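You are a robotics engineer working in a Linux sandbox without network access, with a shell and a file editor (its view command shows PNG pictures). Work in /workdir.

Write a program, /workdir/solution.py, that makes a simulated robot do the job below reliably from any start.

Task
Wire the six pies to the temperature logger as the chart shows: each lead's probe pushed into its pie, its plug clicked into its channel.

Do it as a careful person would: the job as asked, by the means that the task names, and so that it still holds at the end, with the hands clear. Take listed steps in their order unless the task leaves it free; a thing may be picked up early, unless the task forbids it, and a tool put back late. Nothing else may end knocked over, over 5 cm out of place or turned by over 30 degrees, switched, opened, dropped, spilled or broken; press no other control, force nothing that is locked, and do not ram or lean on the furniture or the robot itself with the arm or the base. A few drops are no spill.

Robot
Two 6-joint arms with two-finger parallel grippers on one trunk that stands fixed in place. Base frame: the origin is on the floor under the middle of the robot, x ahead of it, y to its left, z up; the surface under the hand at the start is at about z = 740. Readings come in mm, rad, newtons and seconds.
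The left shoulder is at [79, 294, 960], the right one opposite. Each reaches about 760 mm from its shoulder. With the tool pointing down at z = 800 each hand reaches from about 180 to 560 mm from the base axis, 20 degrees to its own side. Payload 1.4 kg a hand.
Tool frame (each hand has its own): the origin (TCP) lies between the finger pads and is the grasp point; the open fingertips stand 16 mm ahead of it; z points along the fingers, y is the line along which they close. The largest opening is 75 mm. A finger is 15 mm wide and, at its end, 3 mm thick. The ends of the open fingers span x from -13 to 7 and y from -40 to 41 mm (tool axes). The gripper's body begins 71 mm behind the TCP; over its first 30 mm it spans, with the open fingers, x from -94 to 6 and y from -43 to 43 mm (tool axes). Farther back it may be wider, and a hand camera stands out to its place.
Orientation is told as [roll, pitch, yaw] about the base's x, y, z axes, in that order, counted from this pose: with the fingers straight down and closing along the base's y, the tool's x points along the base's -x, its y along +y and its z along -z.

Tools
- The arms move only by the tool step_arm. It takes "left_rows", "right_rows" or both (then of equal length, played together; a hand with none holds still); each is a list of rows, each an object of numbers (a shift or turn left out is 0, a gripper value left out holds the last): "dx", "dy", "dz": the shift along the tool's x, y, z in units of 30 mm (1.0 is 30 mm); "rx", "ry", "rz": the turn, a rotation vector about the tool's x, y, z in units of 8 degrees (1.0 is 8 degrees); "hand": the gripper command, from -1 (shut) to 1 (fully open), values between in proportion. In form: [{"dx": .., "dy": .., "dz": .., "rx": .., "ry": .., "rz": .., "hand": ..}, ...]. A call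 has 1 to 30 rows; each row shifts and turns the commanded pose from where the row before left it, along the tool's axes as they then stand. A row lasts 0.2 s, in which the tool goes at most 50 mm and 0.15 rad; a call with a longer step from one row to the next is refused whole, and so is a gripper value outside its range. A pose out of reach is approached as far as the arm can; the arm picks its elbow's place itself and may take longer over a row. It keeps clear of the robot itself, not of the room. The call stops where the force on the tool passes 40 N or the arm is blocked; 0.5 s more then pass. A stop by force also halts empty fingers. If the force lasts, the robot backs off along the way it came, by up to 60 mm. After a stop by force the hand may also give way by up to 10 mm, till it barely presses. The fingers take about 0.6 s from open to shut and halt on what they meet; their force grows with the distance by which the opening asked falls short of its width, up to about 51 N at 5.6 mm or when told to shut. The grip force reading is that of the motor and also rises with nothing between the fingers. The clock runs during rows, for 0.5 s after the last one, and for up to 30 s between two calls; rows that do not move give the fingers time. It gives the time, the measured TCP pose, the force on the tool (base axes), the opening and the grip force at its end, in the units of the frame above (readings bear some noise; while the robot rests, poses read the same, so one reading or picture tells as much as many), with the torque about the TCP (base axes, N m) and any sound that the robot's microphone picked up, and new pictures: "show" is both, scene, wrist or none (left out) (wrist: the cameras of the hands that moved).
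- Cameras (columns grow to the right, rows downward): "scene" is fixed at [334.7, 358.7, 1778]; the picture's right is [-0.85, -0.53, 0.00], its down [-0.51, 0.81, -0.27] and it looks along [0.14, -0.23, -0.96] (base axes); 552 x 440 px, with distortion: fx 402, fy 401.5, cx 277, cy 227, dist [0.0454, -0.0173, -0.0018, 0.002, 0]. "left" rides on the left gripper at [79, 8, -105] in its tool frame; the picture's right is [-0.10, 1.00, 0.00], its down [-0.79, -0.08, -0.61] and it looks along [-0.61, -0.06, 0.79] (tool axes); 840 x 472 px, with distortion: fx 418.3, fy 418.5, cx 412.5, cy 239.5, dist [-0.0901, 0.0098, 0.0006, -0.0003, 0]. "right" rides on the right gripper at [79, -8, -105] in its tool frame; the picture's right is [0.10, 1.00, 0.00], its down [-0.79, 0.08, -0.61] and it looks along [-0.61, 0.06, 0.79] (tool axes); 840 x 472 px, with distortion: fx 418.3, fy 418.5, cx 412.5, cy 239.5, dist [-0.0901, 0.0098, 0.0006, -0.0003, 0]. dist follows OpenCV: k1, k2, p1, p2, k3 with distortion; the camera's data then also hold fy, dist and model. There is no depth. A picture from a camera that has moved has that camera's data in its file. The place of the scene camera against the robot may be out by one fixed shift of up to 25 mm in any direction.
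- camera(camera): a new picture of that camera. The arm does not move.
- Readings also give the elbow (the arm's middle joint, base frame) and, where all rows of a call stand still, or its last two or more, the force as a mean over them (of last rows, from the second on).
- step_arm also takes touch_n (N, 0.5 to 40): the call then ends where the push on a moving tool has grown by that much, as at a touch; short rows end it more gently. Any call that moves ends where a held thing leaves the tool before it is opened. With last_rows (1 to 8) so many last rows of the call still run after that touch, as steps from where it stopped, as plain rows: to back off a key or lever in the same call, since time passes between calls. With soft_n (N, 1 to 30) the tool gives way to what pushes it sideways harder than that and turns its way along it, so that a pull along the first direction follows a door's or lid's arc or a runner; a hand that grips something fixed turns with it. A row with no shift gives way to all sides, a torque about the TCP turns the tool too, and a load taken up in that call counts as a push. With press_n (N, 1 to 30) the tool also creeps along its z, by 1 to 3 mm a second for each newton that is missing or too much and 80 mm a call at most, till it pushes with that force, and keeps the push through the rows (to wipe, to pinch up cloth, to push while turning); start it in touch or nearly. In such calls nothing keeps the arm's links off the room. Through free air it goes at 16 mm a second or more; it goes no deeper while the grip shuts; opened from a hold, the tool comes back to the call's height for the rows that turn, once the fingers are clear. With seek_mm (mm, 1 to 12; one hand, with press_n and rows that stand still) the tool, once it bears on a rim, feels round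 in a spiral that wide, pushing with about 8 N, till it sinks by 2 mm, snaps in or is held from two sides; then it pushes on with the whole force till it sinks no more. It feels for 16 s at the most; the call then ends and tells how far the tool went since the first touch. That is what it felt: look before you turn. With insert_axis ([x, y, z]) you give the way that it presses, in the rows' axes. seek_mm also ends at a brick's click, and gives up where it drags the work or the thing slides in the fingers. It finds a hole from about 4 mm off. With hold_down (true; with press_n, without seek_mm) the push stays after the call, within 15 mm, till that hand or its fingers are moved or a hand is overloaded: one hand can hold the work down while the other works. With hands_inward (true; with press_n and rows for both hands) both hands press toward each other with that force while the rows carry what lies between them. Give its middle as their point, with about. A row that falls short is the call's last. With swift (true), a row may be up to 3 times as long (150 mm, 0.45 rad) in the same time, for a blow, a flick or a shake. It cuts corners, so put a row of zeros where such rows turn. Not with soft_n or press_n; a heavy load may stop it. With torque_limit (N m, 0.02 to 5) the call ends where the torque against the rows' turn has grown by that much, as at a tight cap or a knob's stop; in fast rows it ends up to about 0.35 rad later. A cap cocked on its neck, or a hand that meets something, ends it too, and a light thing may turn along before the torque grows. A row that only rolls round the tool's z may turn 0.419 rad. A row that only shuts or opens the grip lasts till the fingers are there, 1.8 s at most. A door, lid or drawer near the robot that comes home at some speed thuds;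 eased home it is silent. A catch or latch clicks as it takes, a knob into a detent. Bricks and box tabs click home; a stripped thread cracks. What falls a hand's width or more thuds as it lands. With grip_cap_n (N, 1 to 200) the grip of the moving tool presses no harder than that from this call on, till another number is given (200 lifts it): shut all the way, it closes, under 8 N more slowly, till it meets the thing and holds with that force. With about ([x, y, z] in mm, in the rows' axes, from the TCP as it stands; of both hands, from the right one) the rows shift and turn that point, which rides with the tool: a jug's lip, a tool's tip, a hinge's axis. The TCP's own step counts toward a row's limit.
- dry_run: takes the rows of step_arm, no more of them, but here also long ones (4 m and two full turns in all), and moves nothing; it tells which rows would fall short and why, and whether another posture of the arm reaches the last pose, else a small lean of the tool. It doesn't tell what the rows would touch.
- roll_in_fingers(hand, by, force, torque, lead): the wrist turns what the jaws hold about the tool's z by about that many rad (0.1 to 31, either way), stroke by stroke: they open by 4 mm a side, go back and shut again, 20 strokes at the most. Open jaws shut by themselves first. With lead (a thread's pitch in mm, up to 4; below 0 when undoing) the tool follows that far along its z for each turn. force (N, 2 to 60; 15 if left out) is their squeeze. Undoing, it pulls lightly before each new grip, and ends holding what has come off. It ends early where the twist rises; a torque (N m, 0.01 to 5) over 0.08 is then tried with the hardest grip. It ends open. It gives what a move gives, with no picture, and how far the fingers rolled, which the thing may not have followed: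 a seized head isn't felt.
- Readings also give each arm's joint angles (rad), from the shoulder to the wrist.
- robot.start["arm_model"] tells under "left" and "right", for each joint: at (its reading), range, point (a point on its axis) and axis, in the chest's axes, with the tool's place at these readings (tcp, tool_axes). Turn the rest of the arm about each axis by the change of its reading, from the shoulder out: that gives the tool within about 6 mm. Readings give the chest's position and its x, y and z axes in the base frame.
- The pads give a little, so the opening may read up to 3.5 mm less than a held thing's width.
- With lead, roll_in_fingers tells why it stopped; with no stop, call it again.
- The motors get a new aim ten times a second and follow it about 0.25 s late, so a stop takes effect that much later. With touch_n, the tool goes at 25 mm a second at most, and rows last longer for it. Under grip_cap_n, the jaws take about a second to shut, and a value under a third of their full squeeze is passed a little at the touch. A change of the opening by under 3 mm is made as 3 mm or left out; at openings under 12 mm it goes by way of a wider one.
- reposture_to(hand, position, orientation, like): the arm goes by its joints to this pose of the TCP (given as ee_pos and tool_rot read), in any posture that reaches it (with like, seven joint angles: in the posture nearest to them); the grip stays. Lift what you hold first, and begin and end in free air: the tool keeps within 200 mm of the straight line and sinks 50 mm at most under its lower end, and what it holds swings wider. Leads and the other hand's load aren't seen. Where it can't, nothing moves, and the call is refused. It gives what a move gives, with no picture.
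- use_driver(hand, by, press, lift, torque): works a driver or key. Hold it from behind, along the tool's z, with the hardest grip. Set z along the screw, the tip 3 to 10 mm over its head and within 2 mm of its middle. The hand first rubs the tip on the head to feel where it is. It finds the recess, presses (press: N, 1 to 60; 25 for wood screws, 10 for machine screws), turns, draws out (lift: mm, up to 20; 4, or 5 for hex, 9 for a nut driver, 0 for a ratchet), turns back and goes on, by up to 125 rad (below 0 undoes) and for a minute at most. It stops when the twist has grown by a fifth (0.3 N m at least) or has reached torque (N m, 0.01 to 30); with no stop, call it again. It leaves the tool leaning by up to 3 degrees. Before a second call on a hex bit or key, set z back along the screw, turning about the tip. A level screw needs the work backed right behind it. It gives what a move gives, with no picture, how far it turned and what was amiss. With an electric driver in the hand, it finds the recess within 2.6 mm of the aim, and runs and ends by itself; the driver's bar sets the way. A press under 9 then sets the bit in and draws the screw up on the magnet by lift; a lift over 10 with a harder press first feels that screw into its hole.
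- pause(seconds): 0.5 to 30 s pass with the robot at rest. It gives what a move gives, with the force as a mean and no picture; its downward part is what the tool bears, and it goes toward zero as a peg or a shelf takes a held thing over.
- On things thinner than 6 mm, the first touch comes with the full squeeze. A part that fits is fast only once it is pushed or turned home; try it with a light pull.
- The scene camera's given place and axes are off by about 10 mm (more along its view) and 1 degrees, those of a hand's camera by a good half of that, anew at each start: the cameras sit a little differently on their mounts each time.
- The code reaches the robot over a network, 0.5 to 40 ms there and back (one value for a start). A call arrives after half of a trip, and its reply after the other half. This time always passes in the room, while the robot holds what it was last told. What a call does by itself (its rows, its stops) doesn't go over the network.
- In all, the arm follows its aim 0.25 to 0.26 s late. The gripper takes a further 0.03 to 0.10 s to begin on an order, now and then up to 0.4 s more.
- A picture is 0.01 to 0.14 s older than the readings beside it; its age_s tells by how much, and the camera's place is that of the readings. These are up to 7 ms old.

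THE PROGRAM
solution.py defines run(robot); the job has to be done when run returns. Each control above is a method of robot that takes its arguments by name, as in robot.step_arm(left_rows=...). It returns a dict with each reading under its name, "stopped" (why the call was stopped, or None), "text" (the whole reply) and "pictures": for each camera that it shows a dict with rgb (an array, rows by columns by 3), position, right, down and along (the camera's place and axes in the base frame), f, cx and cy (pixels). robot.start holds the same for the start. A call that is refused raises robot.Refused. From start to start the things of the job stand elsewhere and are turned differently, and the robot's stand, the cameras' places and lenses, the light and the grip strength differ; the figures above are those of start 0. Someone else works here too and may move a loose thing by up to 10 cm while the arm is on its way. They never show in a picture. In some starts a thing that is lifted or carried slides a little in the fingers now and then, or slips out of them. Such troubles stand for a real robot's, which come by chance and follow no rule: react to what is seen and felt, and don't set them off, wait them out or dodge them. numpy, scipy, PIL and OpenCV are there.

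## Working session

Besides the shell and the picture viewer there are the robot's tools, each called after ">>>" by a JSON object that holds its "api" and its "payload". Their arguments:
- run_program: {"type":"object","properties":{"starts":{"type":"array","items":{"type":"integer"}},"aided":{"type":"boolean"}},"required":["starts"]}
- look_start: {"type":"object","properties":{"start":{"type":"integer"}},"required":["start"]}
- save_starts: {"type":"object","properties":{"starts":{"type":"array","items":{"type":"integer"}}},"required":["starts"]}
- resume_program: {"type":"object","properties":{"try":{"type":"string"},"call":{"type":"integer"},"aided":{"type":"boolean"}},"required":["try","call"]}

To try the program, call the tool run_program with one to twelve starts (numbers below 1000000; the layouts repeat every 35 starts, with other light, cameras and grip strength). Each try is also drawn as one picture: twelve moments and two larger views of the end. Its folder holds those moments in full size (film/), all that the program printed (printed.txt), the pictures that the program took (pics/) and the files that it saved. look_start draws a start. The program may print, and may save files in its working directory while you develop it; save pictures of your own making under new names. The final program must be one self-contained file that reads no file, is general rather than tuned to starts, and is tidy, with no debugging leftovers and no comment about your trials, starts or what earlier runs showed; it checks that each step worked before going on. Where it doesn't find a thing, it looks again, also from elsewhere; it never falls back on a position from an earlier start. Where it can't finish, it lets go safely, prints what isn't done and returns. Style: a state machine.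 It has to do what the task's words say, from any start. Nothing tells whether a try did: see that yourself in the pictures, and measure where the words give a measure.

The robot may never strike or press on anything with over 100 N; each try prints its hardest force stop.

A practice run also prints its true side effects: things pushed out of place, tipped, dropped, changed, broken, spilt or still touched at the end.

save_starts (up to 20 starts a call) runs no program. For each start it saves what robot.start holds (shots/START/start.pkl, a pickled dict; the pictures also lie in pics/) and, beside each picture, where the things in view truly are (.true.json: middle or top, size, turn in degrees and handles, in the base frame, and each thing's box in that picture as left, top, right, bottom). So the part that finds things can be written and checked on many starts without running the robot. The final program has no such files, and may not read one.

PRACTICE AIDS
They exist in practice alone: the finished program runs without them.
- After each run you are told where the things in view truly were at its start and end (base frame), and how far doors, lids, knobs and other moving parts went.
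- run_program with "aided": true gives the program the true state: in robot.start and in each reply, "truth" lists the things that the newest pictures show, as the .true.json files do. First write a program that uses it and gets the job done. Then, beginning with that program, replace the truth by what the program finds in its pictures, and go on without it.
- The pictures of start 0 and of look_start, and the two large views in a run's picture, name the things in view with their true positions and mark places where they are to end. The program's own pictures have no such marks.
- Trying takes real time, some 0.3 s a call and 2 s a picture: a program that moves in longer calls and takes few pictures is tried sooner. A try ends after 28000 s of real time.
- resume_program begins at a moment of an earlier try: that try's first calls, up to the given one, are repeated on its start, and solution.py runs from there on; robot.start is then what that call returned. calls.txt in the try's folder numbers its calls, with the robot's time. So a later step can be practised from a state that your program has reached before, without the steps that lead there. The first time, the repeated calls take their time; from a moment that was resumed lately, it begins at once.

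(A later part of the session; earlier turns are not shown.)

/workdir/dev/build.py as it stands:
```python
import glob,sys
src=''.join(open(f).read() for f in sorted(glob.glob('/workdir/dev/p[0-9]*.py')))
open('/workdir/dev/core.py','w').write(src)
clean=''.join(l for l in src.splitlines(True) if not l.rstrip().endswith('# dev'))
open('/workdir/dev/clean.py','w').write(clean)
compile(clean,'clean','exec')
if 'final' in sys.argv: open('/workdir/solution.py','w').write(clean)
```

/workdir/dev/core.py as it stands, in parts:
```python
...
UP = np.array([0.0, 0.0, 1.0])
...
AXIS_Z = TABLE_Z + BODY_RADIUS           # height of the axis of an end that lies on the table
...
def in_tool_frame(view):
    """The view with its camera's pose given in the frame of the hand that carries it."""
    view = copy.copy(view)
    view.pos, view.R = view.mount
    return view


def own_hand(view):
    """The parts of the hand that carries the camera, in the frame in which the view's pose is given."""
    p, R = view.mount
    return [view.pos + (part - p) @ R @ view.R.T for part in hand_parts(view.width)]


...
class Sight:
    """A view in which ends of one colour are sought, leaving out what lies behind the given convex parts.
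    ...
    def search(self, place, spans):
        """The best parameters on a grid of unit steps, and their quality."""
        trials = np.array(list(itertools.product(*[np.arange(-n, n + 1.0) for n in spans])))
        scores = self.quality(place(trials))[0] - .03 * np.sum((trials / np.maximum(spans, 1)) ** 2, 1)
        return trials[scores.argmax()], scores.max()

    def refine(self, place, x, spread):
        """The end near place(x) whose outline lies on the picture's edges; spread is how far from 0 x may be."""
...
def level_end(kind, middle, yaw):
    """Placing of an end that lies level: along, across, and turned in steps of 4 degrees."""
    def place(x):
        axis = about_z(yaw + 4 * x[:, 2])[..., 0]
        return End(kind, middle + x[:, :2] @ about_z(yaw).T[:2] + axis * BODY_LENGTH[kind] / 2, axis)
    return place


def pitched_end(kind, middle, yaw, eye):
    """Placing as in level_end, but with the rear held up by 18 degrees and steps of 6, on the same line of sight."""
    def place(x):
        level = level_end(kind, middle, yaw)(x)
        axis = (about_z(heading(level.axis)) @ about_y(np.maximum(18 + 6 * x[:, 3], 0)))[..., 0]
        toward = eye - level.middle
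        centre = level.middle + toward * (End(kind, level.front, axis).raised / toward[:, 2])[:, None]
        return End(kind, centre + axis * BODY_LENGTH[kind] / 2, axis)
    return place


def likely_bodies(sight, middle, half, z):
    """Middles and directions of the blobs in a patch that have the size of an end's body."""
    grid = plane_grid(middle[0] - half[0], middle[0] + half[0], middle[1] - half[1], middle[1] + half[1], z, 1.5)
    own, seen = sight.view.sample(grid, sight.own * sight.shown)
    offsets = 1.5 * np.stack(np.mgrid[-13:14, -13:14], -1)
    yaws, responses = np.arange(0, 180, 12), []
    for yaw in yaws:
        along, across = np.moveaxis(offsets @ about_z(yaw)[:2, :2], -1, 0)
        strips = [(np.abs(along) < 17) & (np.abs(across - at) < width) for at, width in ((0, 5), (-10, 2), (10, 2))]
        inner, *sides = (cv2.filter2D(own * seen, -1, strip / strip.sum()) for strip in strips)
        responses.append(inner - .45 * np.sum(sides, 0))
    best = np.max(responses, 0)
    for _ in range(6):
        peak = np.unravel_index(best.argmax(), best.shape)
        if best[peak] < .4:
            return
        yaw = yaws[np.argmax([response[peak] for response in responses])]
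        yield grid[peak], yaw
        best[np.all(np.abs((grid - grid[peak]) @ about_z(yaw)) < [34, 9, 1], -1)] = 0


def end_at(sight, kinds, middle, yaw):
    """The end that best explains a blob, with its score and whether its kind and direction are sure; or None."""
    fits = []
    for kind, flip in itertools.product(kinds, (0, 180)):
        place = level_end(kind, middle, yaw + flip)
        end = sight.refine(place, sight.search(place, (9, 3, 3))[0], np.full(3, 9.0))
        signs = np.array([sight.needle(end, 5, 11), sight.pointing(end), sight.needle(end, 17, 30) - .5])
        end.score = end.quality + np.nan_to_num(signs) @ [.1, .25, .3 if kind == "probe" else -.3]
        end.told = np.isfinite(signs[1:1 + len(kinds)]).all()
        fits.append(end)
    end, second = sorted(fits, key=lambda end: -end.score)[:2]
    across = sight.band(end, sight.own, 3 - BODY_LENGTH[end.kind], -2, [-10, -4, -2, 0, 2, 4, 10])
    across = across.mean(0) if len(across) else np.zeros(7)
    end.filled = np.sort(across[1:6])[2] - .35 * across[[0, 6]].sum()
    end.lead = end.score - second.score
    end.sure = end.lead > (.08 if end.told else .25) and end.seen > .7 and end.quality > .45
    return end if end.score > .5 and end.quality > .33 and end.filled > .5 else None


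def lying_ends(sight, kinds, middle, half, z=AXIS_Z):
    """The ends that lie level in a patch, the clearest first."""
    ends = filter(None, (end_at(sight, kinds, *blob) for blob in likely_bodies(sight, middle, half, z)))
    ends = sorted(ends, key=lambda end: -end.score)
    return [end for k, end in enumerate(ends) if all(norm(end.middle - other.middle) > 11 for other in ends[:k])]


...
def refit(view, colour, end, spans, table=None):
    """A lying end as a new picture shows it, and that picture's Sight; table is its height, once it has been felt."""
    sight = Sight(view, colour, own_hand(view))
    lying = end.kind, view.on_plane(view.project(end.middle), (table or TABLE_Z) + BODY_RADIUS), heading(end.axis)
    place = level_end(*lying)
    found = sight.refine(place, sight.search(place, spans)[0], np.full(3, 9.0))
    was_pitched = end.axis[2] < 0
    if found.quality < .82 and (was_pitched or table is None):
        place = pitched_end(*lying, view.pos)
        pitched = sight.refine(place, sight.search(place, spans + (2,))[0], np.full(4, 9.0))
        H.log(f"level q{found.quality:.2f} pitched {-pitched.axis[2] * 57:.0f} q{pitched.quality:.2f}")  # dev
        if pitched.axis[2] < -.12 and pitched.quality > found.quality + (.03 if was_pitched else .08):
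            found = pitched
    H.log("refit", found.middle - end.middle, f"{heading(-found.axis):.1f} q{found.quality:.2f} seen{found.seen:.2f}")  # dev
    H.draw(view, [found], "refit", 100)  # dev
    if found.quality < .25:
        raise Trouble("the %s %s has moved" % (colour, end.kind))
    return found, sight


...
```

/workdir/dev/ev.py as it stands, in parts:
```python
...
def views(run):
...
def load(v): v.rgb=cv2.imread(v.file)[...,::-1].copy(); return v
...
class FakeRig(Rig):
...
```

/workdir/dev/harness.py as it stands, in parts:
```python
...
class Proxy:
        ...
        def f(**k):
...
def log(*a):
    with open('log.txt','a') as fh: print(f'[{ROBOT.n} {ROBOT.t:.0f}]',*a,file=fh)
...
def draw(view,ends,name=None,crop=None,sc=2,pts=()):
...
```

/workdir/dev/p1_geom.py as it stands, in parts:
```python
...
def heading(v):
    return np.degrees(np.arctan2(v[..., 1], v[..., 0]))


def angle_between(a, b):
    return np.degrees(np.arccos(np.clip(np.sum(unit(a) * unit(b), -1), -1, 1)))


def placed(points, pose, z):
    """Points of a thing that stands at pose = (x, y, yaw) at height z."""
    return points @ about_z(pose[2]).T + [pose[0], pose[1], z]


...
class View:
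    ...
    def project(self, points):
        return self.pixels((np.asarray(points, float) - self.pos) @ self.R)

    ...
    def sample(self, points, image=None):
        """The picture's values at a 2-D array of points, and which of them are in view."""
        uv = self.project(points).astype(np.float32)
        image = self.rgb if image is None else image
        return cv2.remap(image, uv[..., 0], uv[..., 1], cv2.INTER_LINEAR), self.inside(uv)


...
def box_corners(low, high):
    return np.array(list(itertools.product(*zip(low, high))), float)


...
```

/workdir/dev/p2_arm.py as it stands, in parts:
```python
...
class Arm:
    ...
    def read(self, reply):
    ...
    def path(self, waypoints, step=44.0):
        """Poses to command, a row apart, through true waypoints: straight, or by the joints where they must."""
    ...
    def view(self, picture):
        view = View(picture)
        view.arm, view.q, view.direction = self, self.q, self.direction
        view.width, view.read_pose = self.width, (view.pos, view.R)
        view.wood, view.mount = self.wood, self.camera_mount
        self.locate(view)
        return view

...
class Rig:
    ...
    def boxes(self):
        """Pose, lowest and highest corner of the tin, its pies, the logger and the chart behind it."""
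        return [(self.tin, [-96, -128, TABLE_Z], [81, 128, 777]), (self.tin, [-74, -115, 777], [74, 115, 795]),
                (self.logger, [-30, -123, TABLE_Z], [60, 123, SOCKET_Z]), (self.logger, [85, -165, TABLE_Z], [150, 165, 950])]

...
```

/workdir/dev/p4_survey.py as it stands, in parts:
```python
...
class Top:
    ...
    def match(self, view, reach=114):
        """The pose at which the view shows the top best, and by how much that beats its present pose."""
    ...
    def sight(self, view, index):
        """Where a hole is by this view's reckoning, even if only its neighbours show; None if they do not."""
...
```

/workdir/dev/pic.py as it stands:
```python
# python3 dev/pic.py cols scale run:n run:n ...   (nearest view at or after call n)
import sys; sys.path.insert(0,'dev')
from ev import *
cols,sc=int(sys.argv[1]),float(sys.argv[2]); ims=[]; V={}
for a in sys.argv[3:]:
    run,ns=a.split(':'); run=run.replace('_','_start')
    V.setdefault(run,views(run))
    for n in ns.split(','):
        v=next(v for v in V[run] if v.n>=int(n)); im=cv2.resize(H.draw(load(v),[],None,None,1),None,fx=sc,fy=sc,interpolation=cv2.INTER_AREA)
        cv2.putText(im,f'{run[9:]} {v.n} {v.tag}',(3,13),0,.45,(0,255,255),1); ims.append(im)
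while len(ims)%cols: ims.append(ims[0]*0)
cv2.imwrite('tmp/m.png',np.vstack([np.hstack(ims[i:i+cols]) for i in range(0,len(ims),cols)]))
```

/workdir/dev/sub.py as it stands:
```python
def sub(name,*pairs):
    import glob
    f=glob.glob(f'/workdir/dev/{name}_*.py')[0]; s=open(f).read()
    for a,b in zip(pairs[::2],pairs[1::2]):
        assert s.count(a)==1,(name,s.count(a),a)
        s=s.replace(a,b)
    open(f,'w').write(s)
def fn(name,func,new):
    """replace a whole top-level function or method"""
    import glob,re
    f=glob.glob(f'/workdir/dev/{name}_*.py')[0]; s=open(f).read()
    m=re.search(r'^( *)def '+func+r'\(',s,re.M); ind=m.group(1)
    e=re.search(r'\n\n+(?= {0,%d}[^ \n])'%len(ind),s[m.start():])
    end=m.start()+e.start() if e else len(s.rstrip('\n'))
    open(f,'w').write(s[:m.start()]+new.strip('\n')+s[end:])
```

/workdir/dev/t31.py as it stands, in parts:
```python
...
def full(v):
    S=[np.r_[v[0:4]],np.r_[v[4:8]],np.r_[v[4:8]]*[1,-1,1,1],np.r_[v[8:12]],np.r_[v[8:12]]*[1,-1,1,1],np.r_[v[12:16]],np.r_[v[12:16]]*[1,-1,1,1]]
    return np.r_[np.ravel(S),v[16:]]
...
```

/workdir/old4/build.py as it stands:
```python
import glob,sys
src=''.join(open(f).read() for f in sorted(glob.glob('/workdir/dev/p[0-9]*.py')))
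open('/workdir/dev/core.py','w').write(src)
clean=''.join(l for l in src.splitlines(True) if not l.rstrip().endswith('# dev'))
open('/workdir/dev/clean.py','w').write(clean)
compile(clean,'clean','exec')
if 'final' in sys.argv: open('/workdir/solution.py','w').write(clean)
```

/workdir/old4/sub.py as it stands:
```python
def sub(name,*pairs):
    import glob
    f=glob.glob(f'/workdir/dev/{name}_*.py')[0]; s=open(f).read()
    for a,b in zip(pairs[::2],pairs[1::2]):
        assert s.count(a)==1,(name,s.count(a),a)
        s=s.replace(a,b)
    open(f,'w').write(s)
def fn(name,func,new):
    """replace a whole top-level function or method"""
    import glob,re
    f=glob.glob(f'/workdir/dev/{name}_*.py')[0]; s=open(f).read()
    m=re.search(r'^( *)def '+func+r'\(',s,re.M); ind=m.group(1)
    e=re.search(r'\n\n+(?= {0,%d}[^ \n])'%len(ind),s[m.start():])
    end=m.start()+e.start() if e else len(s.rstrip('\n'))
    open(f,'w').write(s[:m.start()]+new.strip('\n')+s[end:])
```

View /workdir/tmp/m.png

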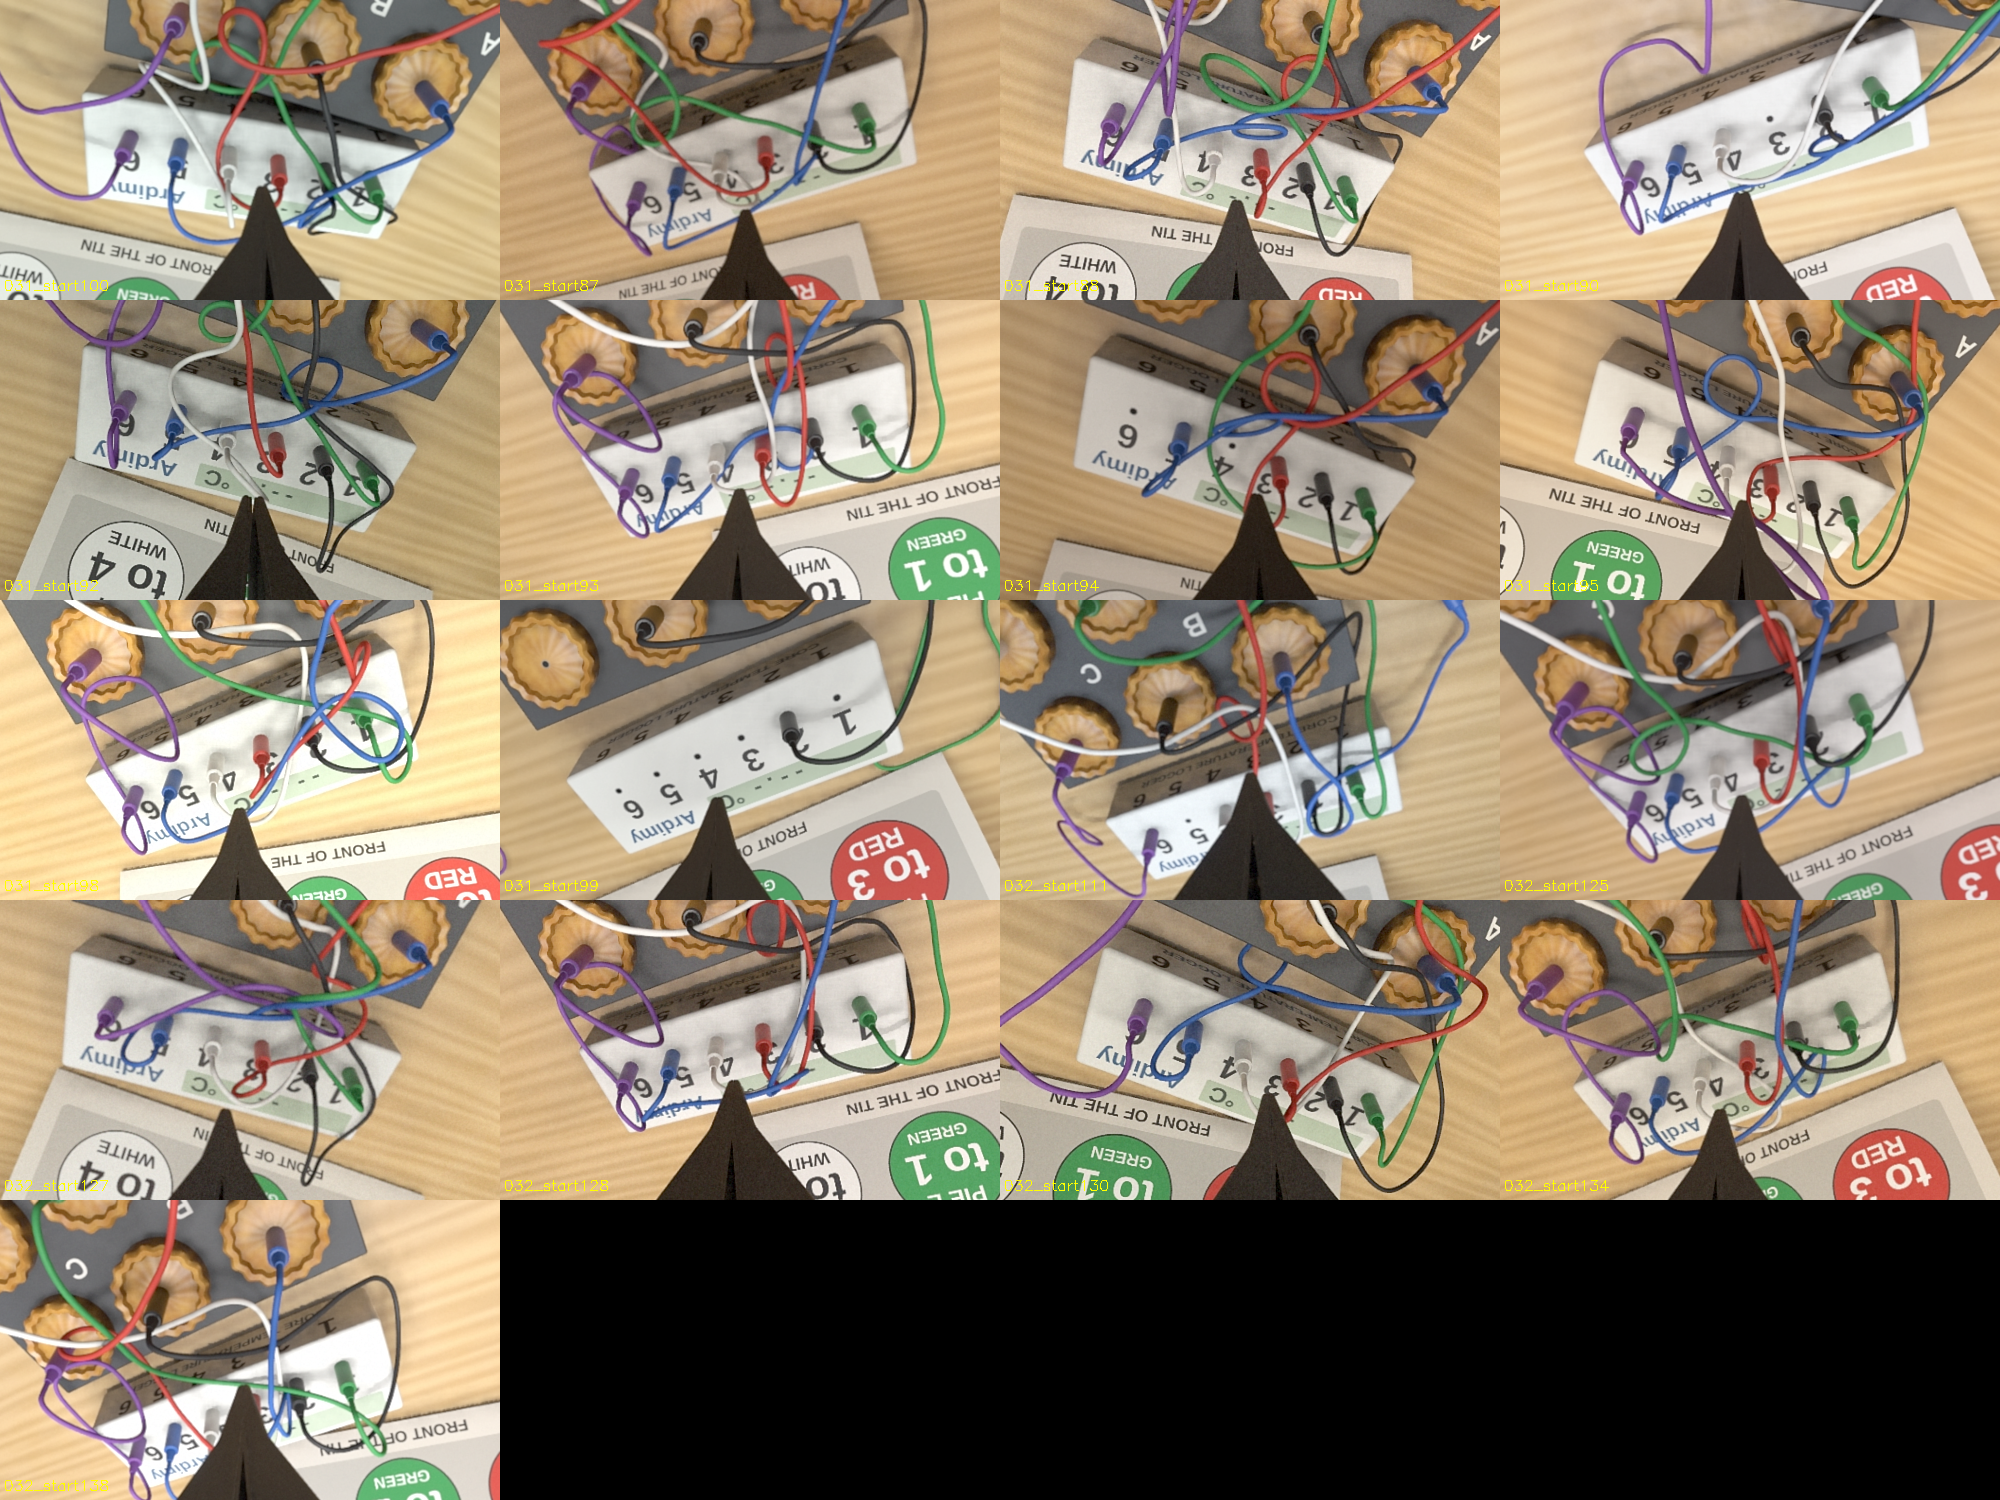

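```bash
cd /workdir; for s in 124 136; do grep "STATE green\|underneath" runs/032_start$s/log.txt | head -9| cut -c1-100; done; python3 - <<'E'
import sys; sys.path.insert(0,'dev')
from ev import *
for r in('119','124','136'):
    vs=views('032_start'+r); print(r,vs[-1].tin,[v.logger for v in vs if v.tag.startswith('black')][0],[(v.n,v.arm[0]) for v in vs if v.tag=='survey'])
E
```

```text
[65 63] underneath -197 1.0
[65 63] underneath -201 1.0
[65 63] underneath -197 1.0
[65 63] underneath -201 1.0
[67 66] underneath -6 0.0
[67 66] underneath -44 0.9527929
[67 66] underneath -6 0.0
[67 66] underneath -44 0.9527929
[206 193] underneath -54 1.0
[67 64] underneath -34 0.9982324
[67 64] underneath -187 1.0
[67 64] underneath -34 0.9982324
[67 64] underneath -187 1.0
[69 67] underneath 5 0
[69 67] underneath -193 1.0
[69 67] underneath 5 0
[69 67] underneath -193 1.0
[222 206] underneath -58 1.0
119 [377.9 -75.   -1.4] [509.2 -69.6  -0.5] [(3, 'l'), (4, 'r'), (6, 'l'), (7, 'r'), (9, 'l'), (10, 'r'), (12, 'l'), (13, 'r'), (15, 'r'), (18, 'l'), (20, 'l'), (22, 'l'), (24, 'l'), (26, 'l'), (28, 'l'), (30, 'l'), (32, 'l'), (34, 'l'), (36, 'l'), (38, 'l'), (40, 'l'), (42, 'l'), (44, 'l'), (47, 'r'), (49, 'r'), (51, 'r'), (53, 'r'), (55, 'r'), (57, 'r'), (59, 'r'), (61, 'r'), (63, 'r'), (65, 'r')]
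124 [324.    9.4   1.3] [465.9   1.    0.1] [(3, 'l'), (4, 'r'), (6, 'l'), (7, 'r'), (9, 'l'), (10, 'r'), (12, 'l'), (14, 'l'), (17, 'l'), (19, 'l'), (21, 'l'), (23, 'l'), (25, 'l'), (27, 'l'), (29, 'l'), (31, 'l'), (33, 'l'), (35, 'l'), (37, 'l'), (39, 'l'), (41, 'l'), (44, 'r'), (46, 'r'), (48, 'r'), (50, 'r'), (52, 'r'), (54, 'r'), (56, 'r'), (58, 'r'), (60, 'r'), (62, 'r')]
136 [380.4  -8.9   3.2] [523.3  -8.2  -1.3] [(3, 'l'), (4, 'r'), (6, 'l'), (7, 'r'), (9, 'l'), (10, 'r'), (12, 'l'), (14, 'l'), (17, 'l'), (19, 'l'), (21, 'l'), (23, 'l'), (25, 'l'), (27, 'l'), (29, 'l'), (31, 'l'), (33, 'l'), (35, 'l'), (37, 'l'), (39, 'l'), (41, 'l'), (43, 'l'), (46, 'r'), (48, 'r'), (50, 'r'), (52, 'r'), (54, 'r'), (56, 'r'), (58, 'r'), (60, 'r'), (62, 'r'), (64, 'r')]
```

```bash
cd /workdir; python3 - <<'E'
import sys; sys.path.insert(0,'dev')
from ev import *
for r in('124','136'):
    vs=views('032_start'+r); print(r,[(v.n,v.tag[6:]) for v in vs if v.tag.startswith('green_plug')][:14])
E
python3 dev/pic.py 2 1 032_119:34 032_124:31 032_136:33,520
```

```text
124 [(498, 'plug_seek'), (500, 'plug_seek'), (503, 'plug_approach'), (505, 'plug_pick'), (509, 'plug_pick'), (512, 'plug_recover'), (520, 'plug_retreat'), (522, 'plug_retreat'), (525, 'plug_seek'), (527, 'plug_seek'), (530, 'plug_approach'), (532, 'plug_pick'), (536, 'plug_pick'), (542, 'plug_pick')]
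136 [(526, 'plug_seek'), (528, 'plug_seek'), (531, 'plug_approach'), (533, 'plug_pick'), (537, 'plug_pick'), (540, 'plug_pick'), (543, 'plug_swing'), (547, 'plug_swing'), (549, 'plug_swing'), (551, 'plug_swing'), (553, 'plug_swing'), (554, 'plug_recover'), (563, 'plug_retreat'), (565, 'plug_retreat')]
```

View /workdir/tmp/m.png

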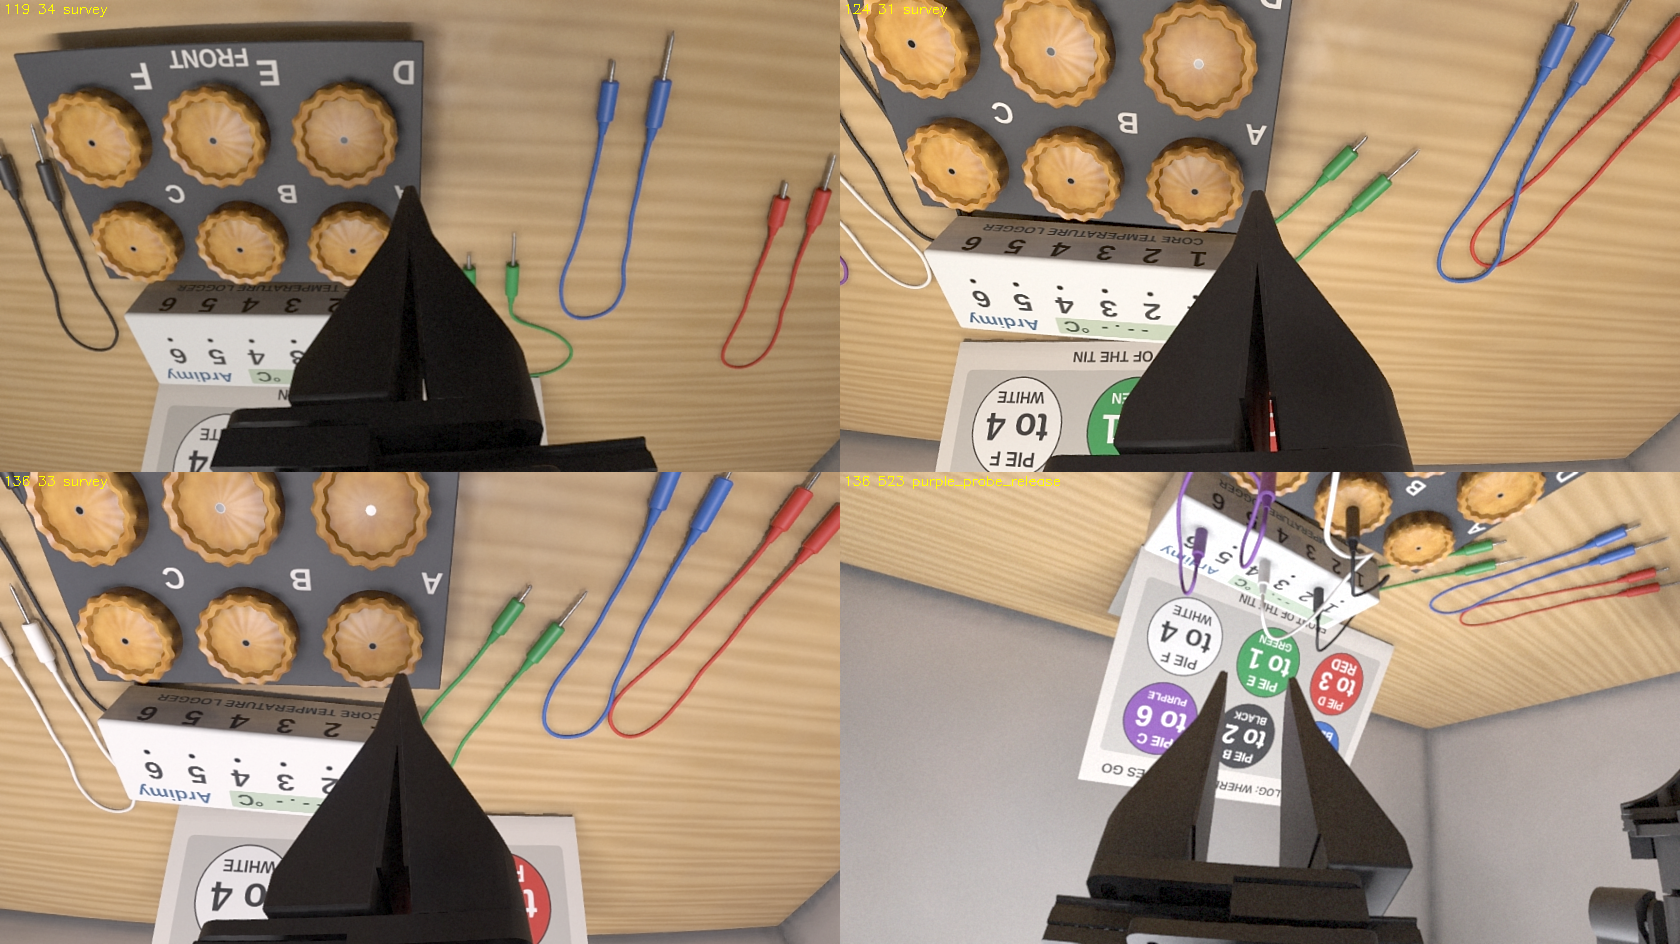

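```bash
cd /workdir; cat > dev/t55.py <<'E'
import re,glob,sys,numpy as np
rows=[]
num=lambda s:[float(x) for x in s.split()]
for r in sys.argv[1:]:
  for d in sorted(glob.glob(f'runs/{r}_*')):
    cur={}
    for l in open(d+'/log.txt'):
        if 'STATE' in l:
            st=l.split()[3]
            if st.endswith('_pick'): cur=dict(name=d[5:].replace('start','')+' '+st[:-5]); rows.append(cur)
        m=re.search(r'at table \[(.*?)\]',l)
        if m: cur['table']=num(m[1])
        m=re.search(r'in hand \[(.*?)\] swing (\S+) .*farther (\S+) q(\S+)',l)
        if m and st.endswith('pick'): cur['first']=num(m[1])+num(' '.join(m.groups()[1:]))
        if m and st.endswith('swing'): cur['final']=num(m[1])+num(' '.join(m.groups()[1:]))
        m=re.search(r'slid \[(.*?)\]',l)
        if m: cur['slid']=num(m[1])
        m=re.search(r'press (\d+) ',l)
        if m: cur['F']=max(cur.get('F',0),int(m[1]))
        m=re.search(r'touch (\d+) ',l)
        if m: cur['T']=cur.get('T',0)+1
R=[r for r in rows if 'final' in r]
np.set_printoptions(precision=1,suppress=True,linewidth=200)
for k in('table','first','slid','final'):
    print(k); print(np.percentile([r[k] for r in R],[0,2,10,50,90,98,100],axis=0).T)
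for r in sorted(R,key=lambda r:r['final'][0]-r['final'][2])[:14]: print(r)
E
python3 dev/t55.py 031 032
```

```text
table
[[-10.7  -2.1  -1.1   0.2   1.3   1.6   3.1]
 [ -3.6  -2.4  -2.1  -0.1   1.9   2.4   3.1]
 [ -5.5   0.    0.    0.    0.7   2.    6.9]]
first
[[-11.   -5.6  -3.3  -0.9   0.8   1.7   3.4]
 [ -1.2  -0.7  -0.3   0.1   0.4   0.9   1. ]
 [  9.8  10.1  10.1  10.1  10.6  12.3  20.6]
 [ 78.9  79.5  88.3  90.2  92.8 104.2 113.6]
 [ -6.2  -3.9  -1.3   2.5   4.1   5.6   8.1]
 [  0.4   0.5   0.6   0.7   0.8   0.9   0.9]]
slid
[[-6.2 -4.6 -3.2 -1.6  0.3  2.4  8. ]
 [-3.8 -1.7 -1.   0.2  1.4  1.9  2.7]
 [-9.8 -6.8 -4.5 -1.9  0.3  2.3  6. ]]
final
[[-10.8  -4.3  -1.6   0.3   2.5   3.9   5. ]
 [ -1.1  -0.5  -0.4   0.1   0.4   0.5   1.2]
 [  4.7   6.    7.3   9.2  10.6  12.3  15.7]
 [ 13.5  26.5  30.4  34.2  38.9  44.3  58. ]
 [ -7.9  -5.7  -3.    2.2   5.5   7.    8.3]
 [  0.3   0.4   0.5   0.7   0.8   0.8   0.9]]
{'name': '032_111 blue_plug', 'table': [-1.2, 2.0, 6.9], 'first': [-9.6, 0.1, 20.6, 113.6, -1.8, 0.61], 'slid': [-2.6, -0.4, 0.8], 'final': [-5.3, 0.4, 15.7, 13.5, -7.9, 0.64]}
{'name': '032_136 red_plug', 'table': [-10.7, -0.4, -0.3], 'first': [-11.0, -0.6, 9.8, 86.9, -2.7, 0.68], 'slid': [-1.3, -0.6, -0.4], 'final': [-10.8, -0.4, 6.6, 40.6, -3.4, 0.72]}
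{'name': '032_119 white_probe', 'table': [-0.9, 2.2, 0.0], 'first': [-5.2, 0.3, 10.1, 88.9, 4.5, 0.61], 'slid': [-0.3, -0.5, 6.0], 'final': [-1.6, -0.2, 15.4, 21.1, 1.9, 0.33], 'T': 24}
{'name': '031_88 green_probe', 'table': [-1.4, -1.2, 0.0], 'first': [-3.3, -0.1, 10.1, 89.4, 3.7, 0.76], 'slid': [-1.5, -0.6, -0.5], 'final': [-4.6, -0.3, 11.4, 31.0, 6.4, 0.78], 'T': 2, 'F': 24}
{'name': '032_119 white_plug', 'table': [-0.4, -0.6, 0.0], 'first': [-2.0, -0.5, 10.1, 88.6, 0.9, 0.46], 'slid': [-1.3, -0.0, -1.8], 'final': [-6.5, -1.0, 9.2, 29.0, 3.4, 0.3], 'T': 11, 'F': 36}
{'name': '032_137 blue_probe', 'table': [-1.3, 1.9, 0.1], 'first': [-6.5, 0.3, 10.1, 89.3, 3.3, 0.58], 'slid': [-3.0, -0.5, -3.8], 'final': [-5.0, 0.2, 10.6, 32.7, 6.0, 0.59], 'T': 2, 'F': 32}
{'name': '031_95 green_probe', 'table': [-0.9, -1.4, 0.0], 'first': [-2.9, -0.3, 10.1, 90.6, 2.2, 0.81], 'slid': [-2.1, -0.9, -0.8], 'final': [-4.1, -0.4, 10.4, 34.4, 4.4, 0.74], 'T': 2, 'F': 24}
{'name': '031_84 green_plug', 'table': [-5.4, -3.0, 0.0], 'first': [-5.3, -0.3, 10.1, 89.9, 2.2, 0.82], 'slid': [-4.2, -3.8, 1.5], 'final': [-4.3, -0.4, 10.1, 43.3, -0.1, 0.88]}
{'name': '032_134 black_probe', 'table': [0.9, -0.6, 0.7], 'first': [-1.4, 0.1, 11.1, 97.4, 4.2, 0.81], 'slid': [-0.2, -0.6, -0.8], 'final': [-2.3, 0.5, 12.1, 37.7, 7.2, 0.8], 'T': 3, 'F': 24}
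{'name': '031_87 purple_probe', 'table': [-2.7, -0.1, 0.0], 'first': [-4.5, 0.1, 10.1, 89.1, 3.4, 0.7], 'slid': [-2.3, -0.4, -1.9], 'final': [-4.2, 0.2, 10.1, 30.6, 6.0, 0.59], 'T': 7, 'F': 20}
{'name': '032_136 green_probe', 'table': [1.4, -2.1, 0.0], 'first': [-0.9, -0.1, 10.1, 89.8, 2.9, 0.69], 'slid': [-5.6, -0.6, 3.0], 'final': [-2.2, -0.2, 12.1, 32.7, 3.7, 0.83], 'T': 2, 'F': 20}
{'name': '032_134 purple_probe', 'table': [0.6, 1.8, 0.1], 'first': [-3.9, -0.1, 10.2, 90.6, 5.3, 0.69], 'slid': [-1.0, 0.4, -1.7], 'final': [-2.2, 0.4, 11.4, 40.4, 7.0, 0.67], 'T': 2, 'F': 24}
{'name': '031_94 green_plug', 'table': [-0.2, 0.0, 1.7], 'first': [-1.2, -0.1, 11.9, 105.0, 4.0, 0.78], 'slid': [0.6, 0.4, -3.5], 'final': [-1.6, -0.1, 11.7, 30.8, 7.0, 0.85], 'T': 2, 'F': 24}
{'name': '032_111 red_probe', 'table': [-2.0, -0.9, 0.0], 'first': [-2.0, 0.4, 10.1, 89.8, 0.8, 0.69], 'slid': [-1.7, -1.0, -0.8], 'final': [-2.5, 0.3, 10.4, 32.7, 4.3, 0.74], 'T': 2, 'F': 24}
```

```bash
cd /workdir; cat > dev/t56.py <<'E'
import sys,re; sys.path.insert(0,'dev')
from ev import *
def ring(sight,held,layer):
    side=np.array([0,1.,0]); far=np.cross(side,held.axis)
    a=np.radians(np.arange(0,360,30))
    d=np.cos(a)[:,None]*far+np.sin(a)[:,None]*side
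    pts=held.tip-4*held.axis+np.array([4,5.5,7])[:,None,None]*d
    return sight.view.sample(pts,layer)[0]
def one(d):
    out=[]; vs={v.n:v for v in views(d[5:])}
    cks=sorted((int(f.split('/')[-1].split('_')[0]),f) for f in glob.glob(d+'/ck/*_enter.pkl'))
    L=open(d+'/log.txt').read().split('\n'); last=None
    for l in L:
        m=re.match(r'\[(\d+) \d+\] touch (\d)',l)
        if m: last=int(m[1]),l
        if 'STATE' in l and l.split()[3].endswith('_push') and last:
            n=last[0]; job=pickle.load(open([f for k,f in cks if k<n][-1],'rb'))
            v=in_tool_frame(load(vs[n])); s=Sight(v,job.task.colour)
            a,b=ring(s,job.held,s.own),ring(s,job.held,1-s.neutral)
            c=v.project(job.held.tip).astype(int); im=cv2.copyMakeBorder(H.draw(v,[],None,None,1),70,70,70,70,0)[c[1]+10:c[1]+140,c[0]+5:c[0]+135].copy()
            cv2.putText(im,f'{d[-2:]} {job.task.colour[:3]} t{last[1].split()[3]}',(1,10),0,.36,(0,255,255),1)
            cv2.putText(im,f'{a.mean():.2f} {b.mean():.2f}',(1,127),0,.4,(0,255,0),1)
            out.append((job.task.kind,im))
    return out
from multiprocessing import Pool
R=sum(Pool(2).map(one,sorted(glob.glob(f'runs/{sys.argv[1]}_*'))),[])
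ims=[im for k,im in sorted(R,key=lambda r:r[0])]
while len(ims)%14: ims.append(ims[0]*0)
cv2.imwrite('tmp/m.png',np.vstack([np.hstack(ims[i:i+14]) for i in range(0,len(ims),14)]))
E
python3 dev/t56.py 032
```

```text
(no output)
```

View /workdir/tmp/m.png

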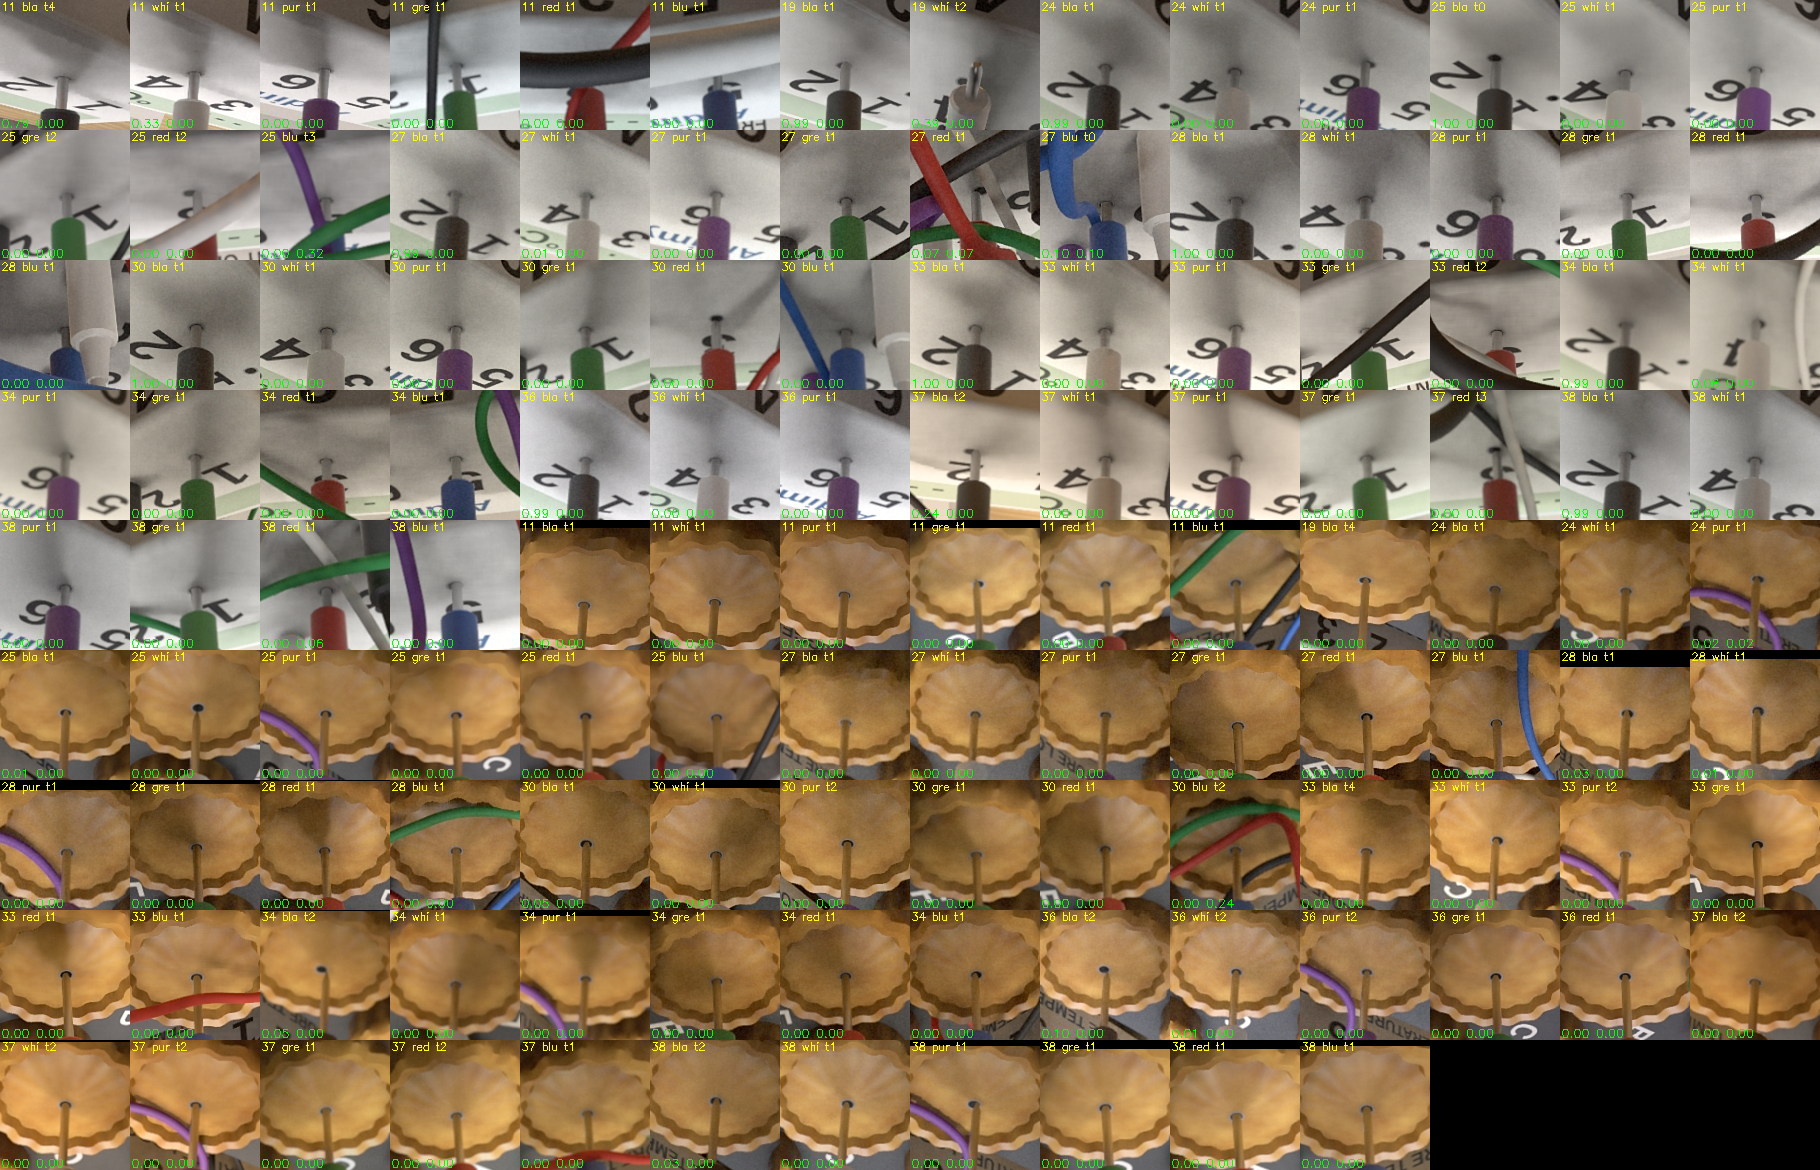

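```bash
cd /workdir; mkdir -p old7; cp dev/p[0-9]*.py old7/; cat > tmp/e1.py <<'E'
import sys; sys.path.insert(0,'/workdir/dev')
from sub import *
# ---- hanging ends
sub('p3','''def pitched_end(kind, middle, yaw, eye):
    """Placing as in level_end, but with the rear held up by 18 degrees and steps of 6, on the same line of sight."""''',
'''def pitched_end(kind, middle, yaw, eye, pitch):
    """Placing as in level_end, but with the rear held up by a pitch and steps of 6 degrees, on the same line of sight."""''',
'np.maximum(18 + 6 * x[:, 3], 0)','np.maximum(pitch + 6 * x[:, 3], 0)',
'''def end_at(sight, kinds, middle, yaw):''','''def end_at(sight, kinds, pitched, middle, yaw):''',
'''        place = level_end(kind, middle, yaw + flip)
        end = sight.refine(place, sight.search(place, (9, 3, 3))[0], np.full(3, 9.0))
''','''        place = pitched_end(kind, middle, yaw + flip, sight.view.pos, 24) if pitched else level_end(kind, middle, yaw + flip)
        spans = (9, 3, 5, 4) if pitched else (9, 3, 3)
        end = sight.refine(place, sight.search(place, spans)[0], np.full(len(spans), 9.0))
''',
'''def likely_bodies(sight, middle, half, z):''','''def likely_bodies(sight, middle, half):''',
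'middle[1] + half[1], z, 1.5)','middle[1] + half[1], AXIS_Z, 1.5)',
'''def lying_ends(sight, kinds, middle, half, z=AXIS_Z):
    """The ends that lie level in a patch, the clearest first."""
    ends = filter(None, (end_at(sight, kinds, *blob) for blob in likely_bodies(sight, middle, half, z)))''',
'''def lying_ends(sight, kinds, middle, half, pitched=False):
    """The ends that lie in a patch, level or perhaps pitched, the clearest first."""
    ends = filter(None, (end_at(sight, kinds, pitched, *blob) for blob in likely_bodies(sight, middle, half)))''')
sub('p5','''        place = pitched_end(*lying, view.pos)
''','''        place = pitched_end(*lying, view.pos, max(18, angle_between(end.axis, UP) - 90))
''')
E
python3 tmp/e1.py; python3 dev/build.py; cat > dev/t57.py <<'E'
import sys,re; sys.path.insert(0,'dev')
from ev import *
ims=[]
for run,ns,col,kinds in (('032_start133',(854,930,932,934,936,938,940,942,944,946,954),'blue',('plug',)),('032_start137',(1133,1135,1235),'blue',('plug',)),('032_start111',(998,1000,1002,1035,1037),'blue',('plug',))):
    vs={v.n:v for v in views(run)}
    for n in ns:
        if n not in vs: continue
        v=load(vs[n]); furn=[placed(box_corners(np.add(lo,[25,25,0]),np.subtract(hi,[25,25,0])),pose,0) for pose,lo,hi in FakeRig(v).boxes()]
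        t=time.time(); s=Sight(v,col,furn+own_hand(v)); es=lying_ends(s,kinds,(380,v.tin[1]+250),(200,250),True)
        tr=[(x['centre'],x.get('tilt')) for x in v.truth if x['name']==col+' plug']
        print(run[-3:],n,f'{time.time()-t:.1f}s',tr,*[f"| {e.middle} h{heading(-e.axis):.0f} p{angle_between(e.axis,UP)-90:.0f} q{e.quality:.2f} s{e.score:.2f} l{e.lead:.2f} f{e.filled:.2f} {e.sure}" for e in es])
        if es: ims.append(H.draw(v,es,None,55,2))
while len(ims)%7: ims.append(ims[0]*0)
cv2.imwrite('tmp/m.png',np.vstack([np.hstack(ims[i:i+7]) for i in range(0,len(ims),7)]))
E
python3 dev/t57.py
```

```text
133 854 2.3s [([357.0, 204.0, 753.0], 62)] | [341.  217.3 752.9] h7 p24 q0.82 s1.00 l0.62 f1.00 True | [357.7 371.2 749.3] h-26 p15 q0.74 s0.86 l0.51 f1.00 True | [419.1 214.5 749.5] h22 p16 q0.47 s0.65 l0.12 f0.53 True
133 930 2.3s [([355.0, 203.0, 752.0], 65)] | [339.5 216.  751.4] h11 p21 q0.81 s0.99 l0.61 f1.00 True
133 932 2.2s [([355.0, 203.0, 752.0], 65)]
133 934 1.2s [([355.0, 203.0, 752.0], 65)] | [340.3 216.7 751.9] h5 p22 q0.60 s0.79 l0.48 f0.96 True | [403.7 113.2 753.8] h142 p26 q0.52 s0.55 l0.05 f1.00 False
133 936 0.7s [([355.0, 203.0, 752.0], 65)]
133 938 2.2s [([355.0, 203.0, 752.0], 65)]
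133 940 1.7s [([355.0, 203.0, 752.0], 65)]
133 942 1.7s [([355.0, 203.0, 752.0], 65)] | [346.4 215.7 747.1] h7 p5 q0.46 s0.55 l0.17 f0.93 True
133 944 0.2s [([355.0, 203.0, 752.0], 65)]
133 946 3.2s [([355.0, 203.0, 752.0], 65)]
133 954 2.6s [([355.0, 203.0, 752.0], 65)] | [396.5 184.9 758.2] h-155 p37 q0.63 s0.70 l0.32 f1.00 True
137 1133 2.7s [([379.0, 180.0, 753.0], 62)] | [375.3 185.9 748.3] h-26 p10 q0.84 s1.32 l0.90 f1.00 True | [369.5 329.4 748.4] h-44 p11 q0.69 s0.77 l0.30 f0.99 True | [401.5 168.6 750.5] h138 p19 q0.45 s0.50 l0.06 f0.57 False
137 1135 1.7s [([379.0, 180.0, 753.0], 62)] | [368.4 331.9 755.3] h-41 p30 q0.60 s0.70 l0.26 f1.00 True
137 1235 2.3s [([381.0, 187.0, 752.0], 64)] | [372.9 200.2 750.3] h-20 p18 q0.68 s1.16 l0.74 f1.00 True | [469.4 149.1 756.5] h-150 p33 q0.63 s0.83 l0.08 f1.00 False
111 998 1.2s [([495.0, 267.0, 749.0], 72)] | [508.4 264.5 749.6] h-60 p17 q0.64 s1.10 l0.71 f0.95 True
```

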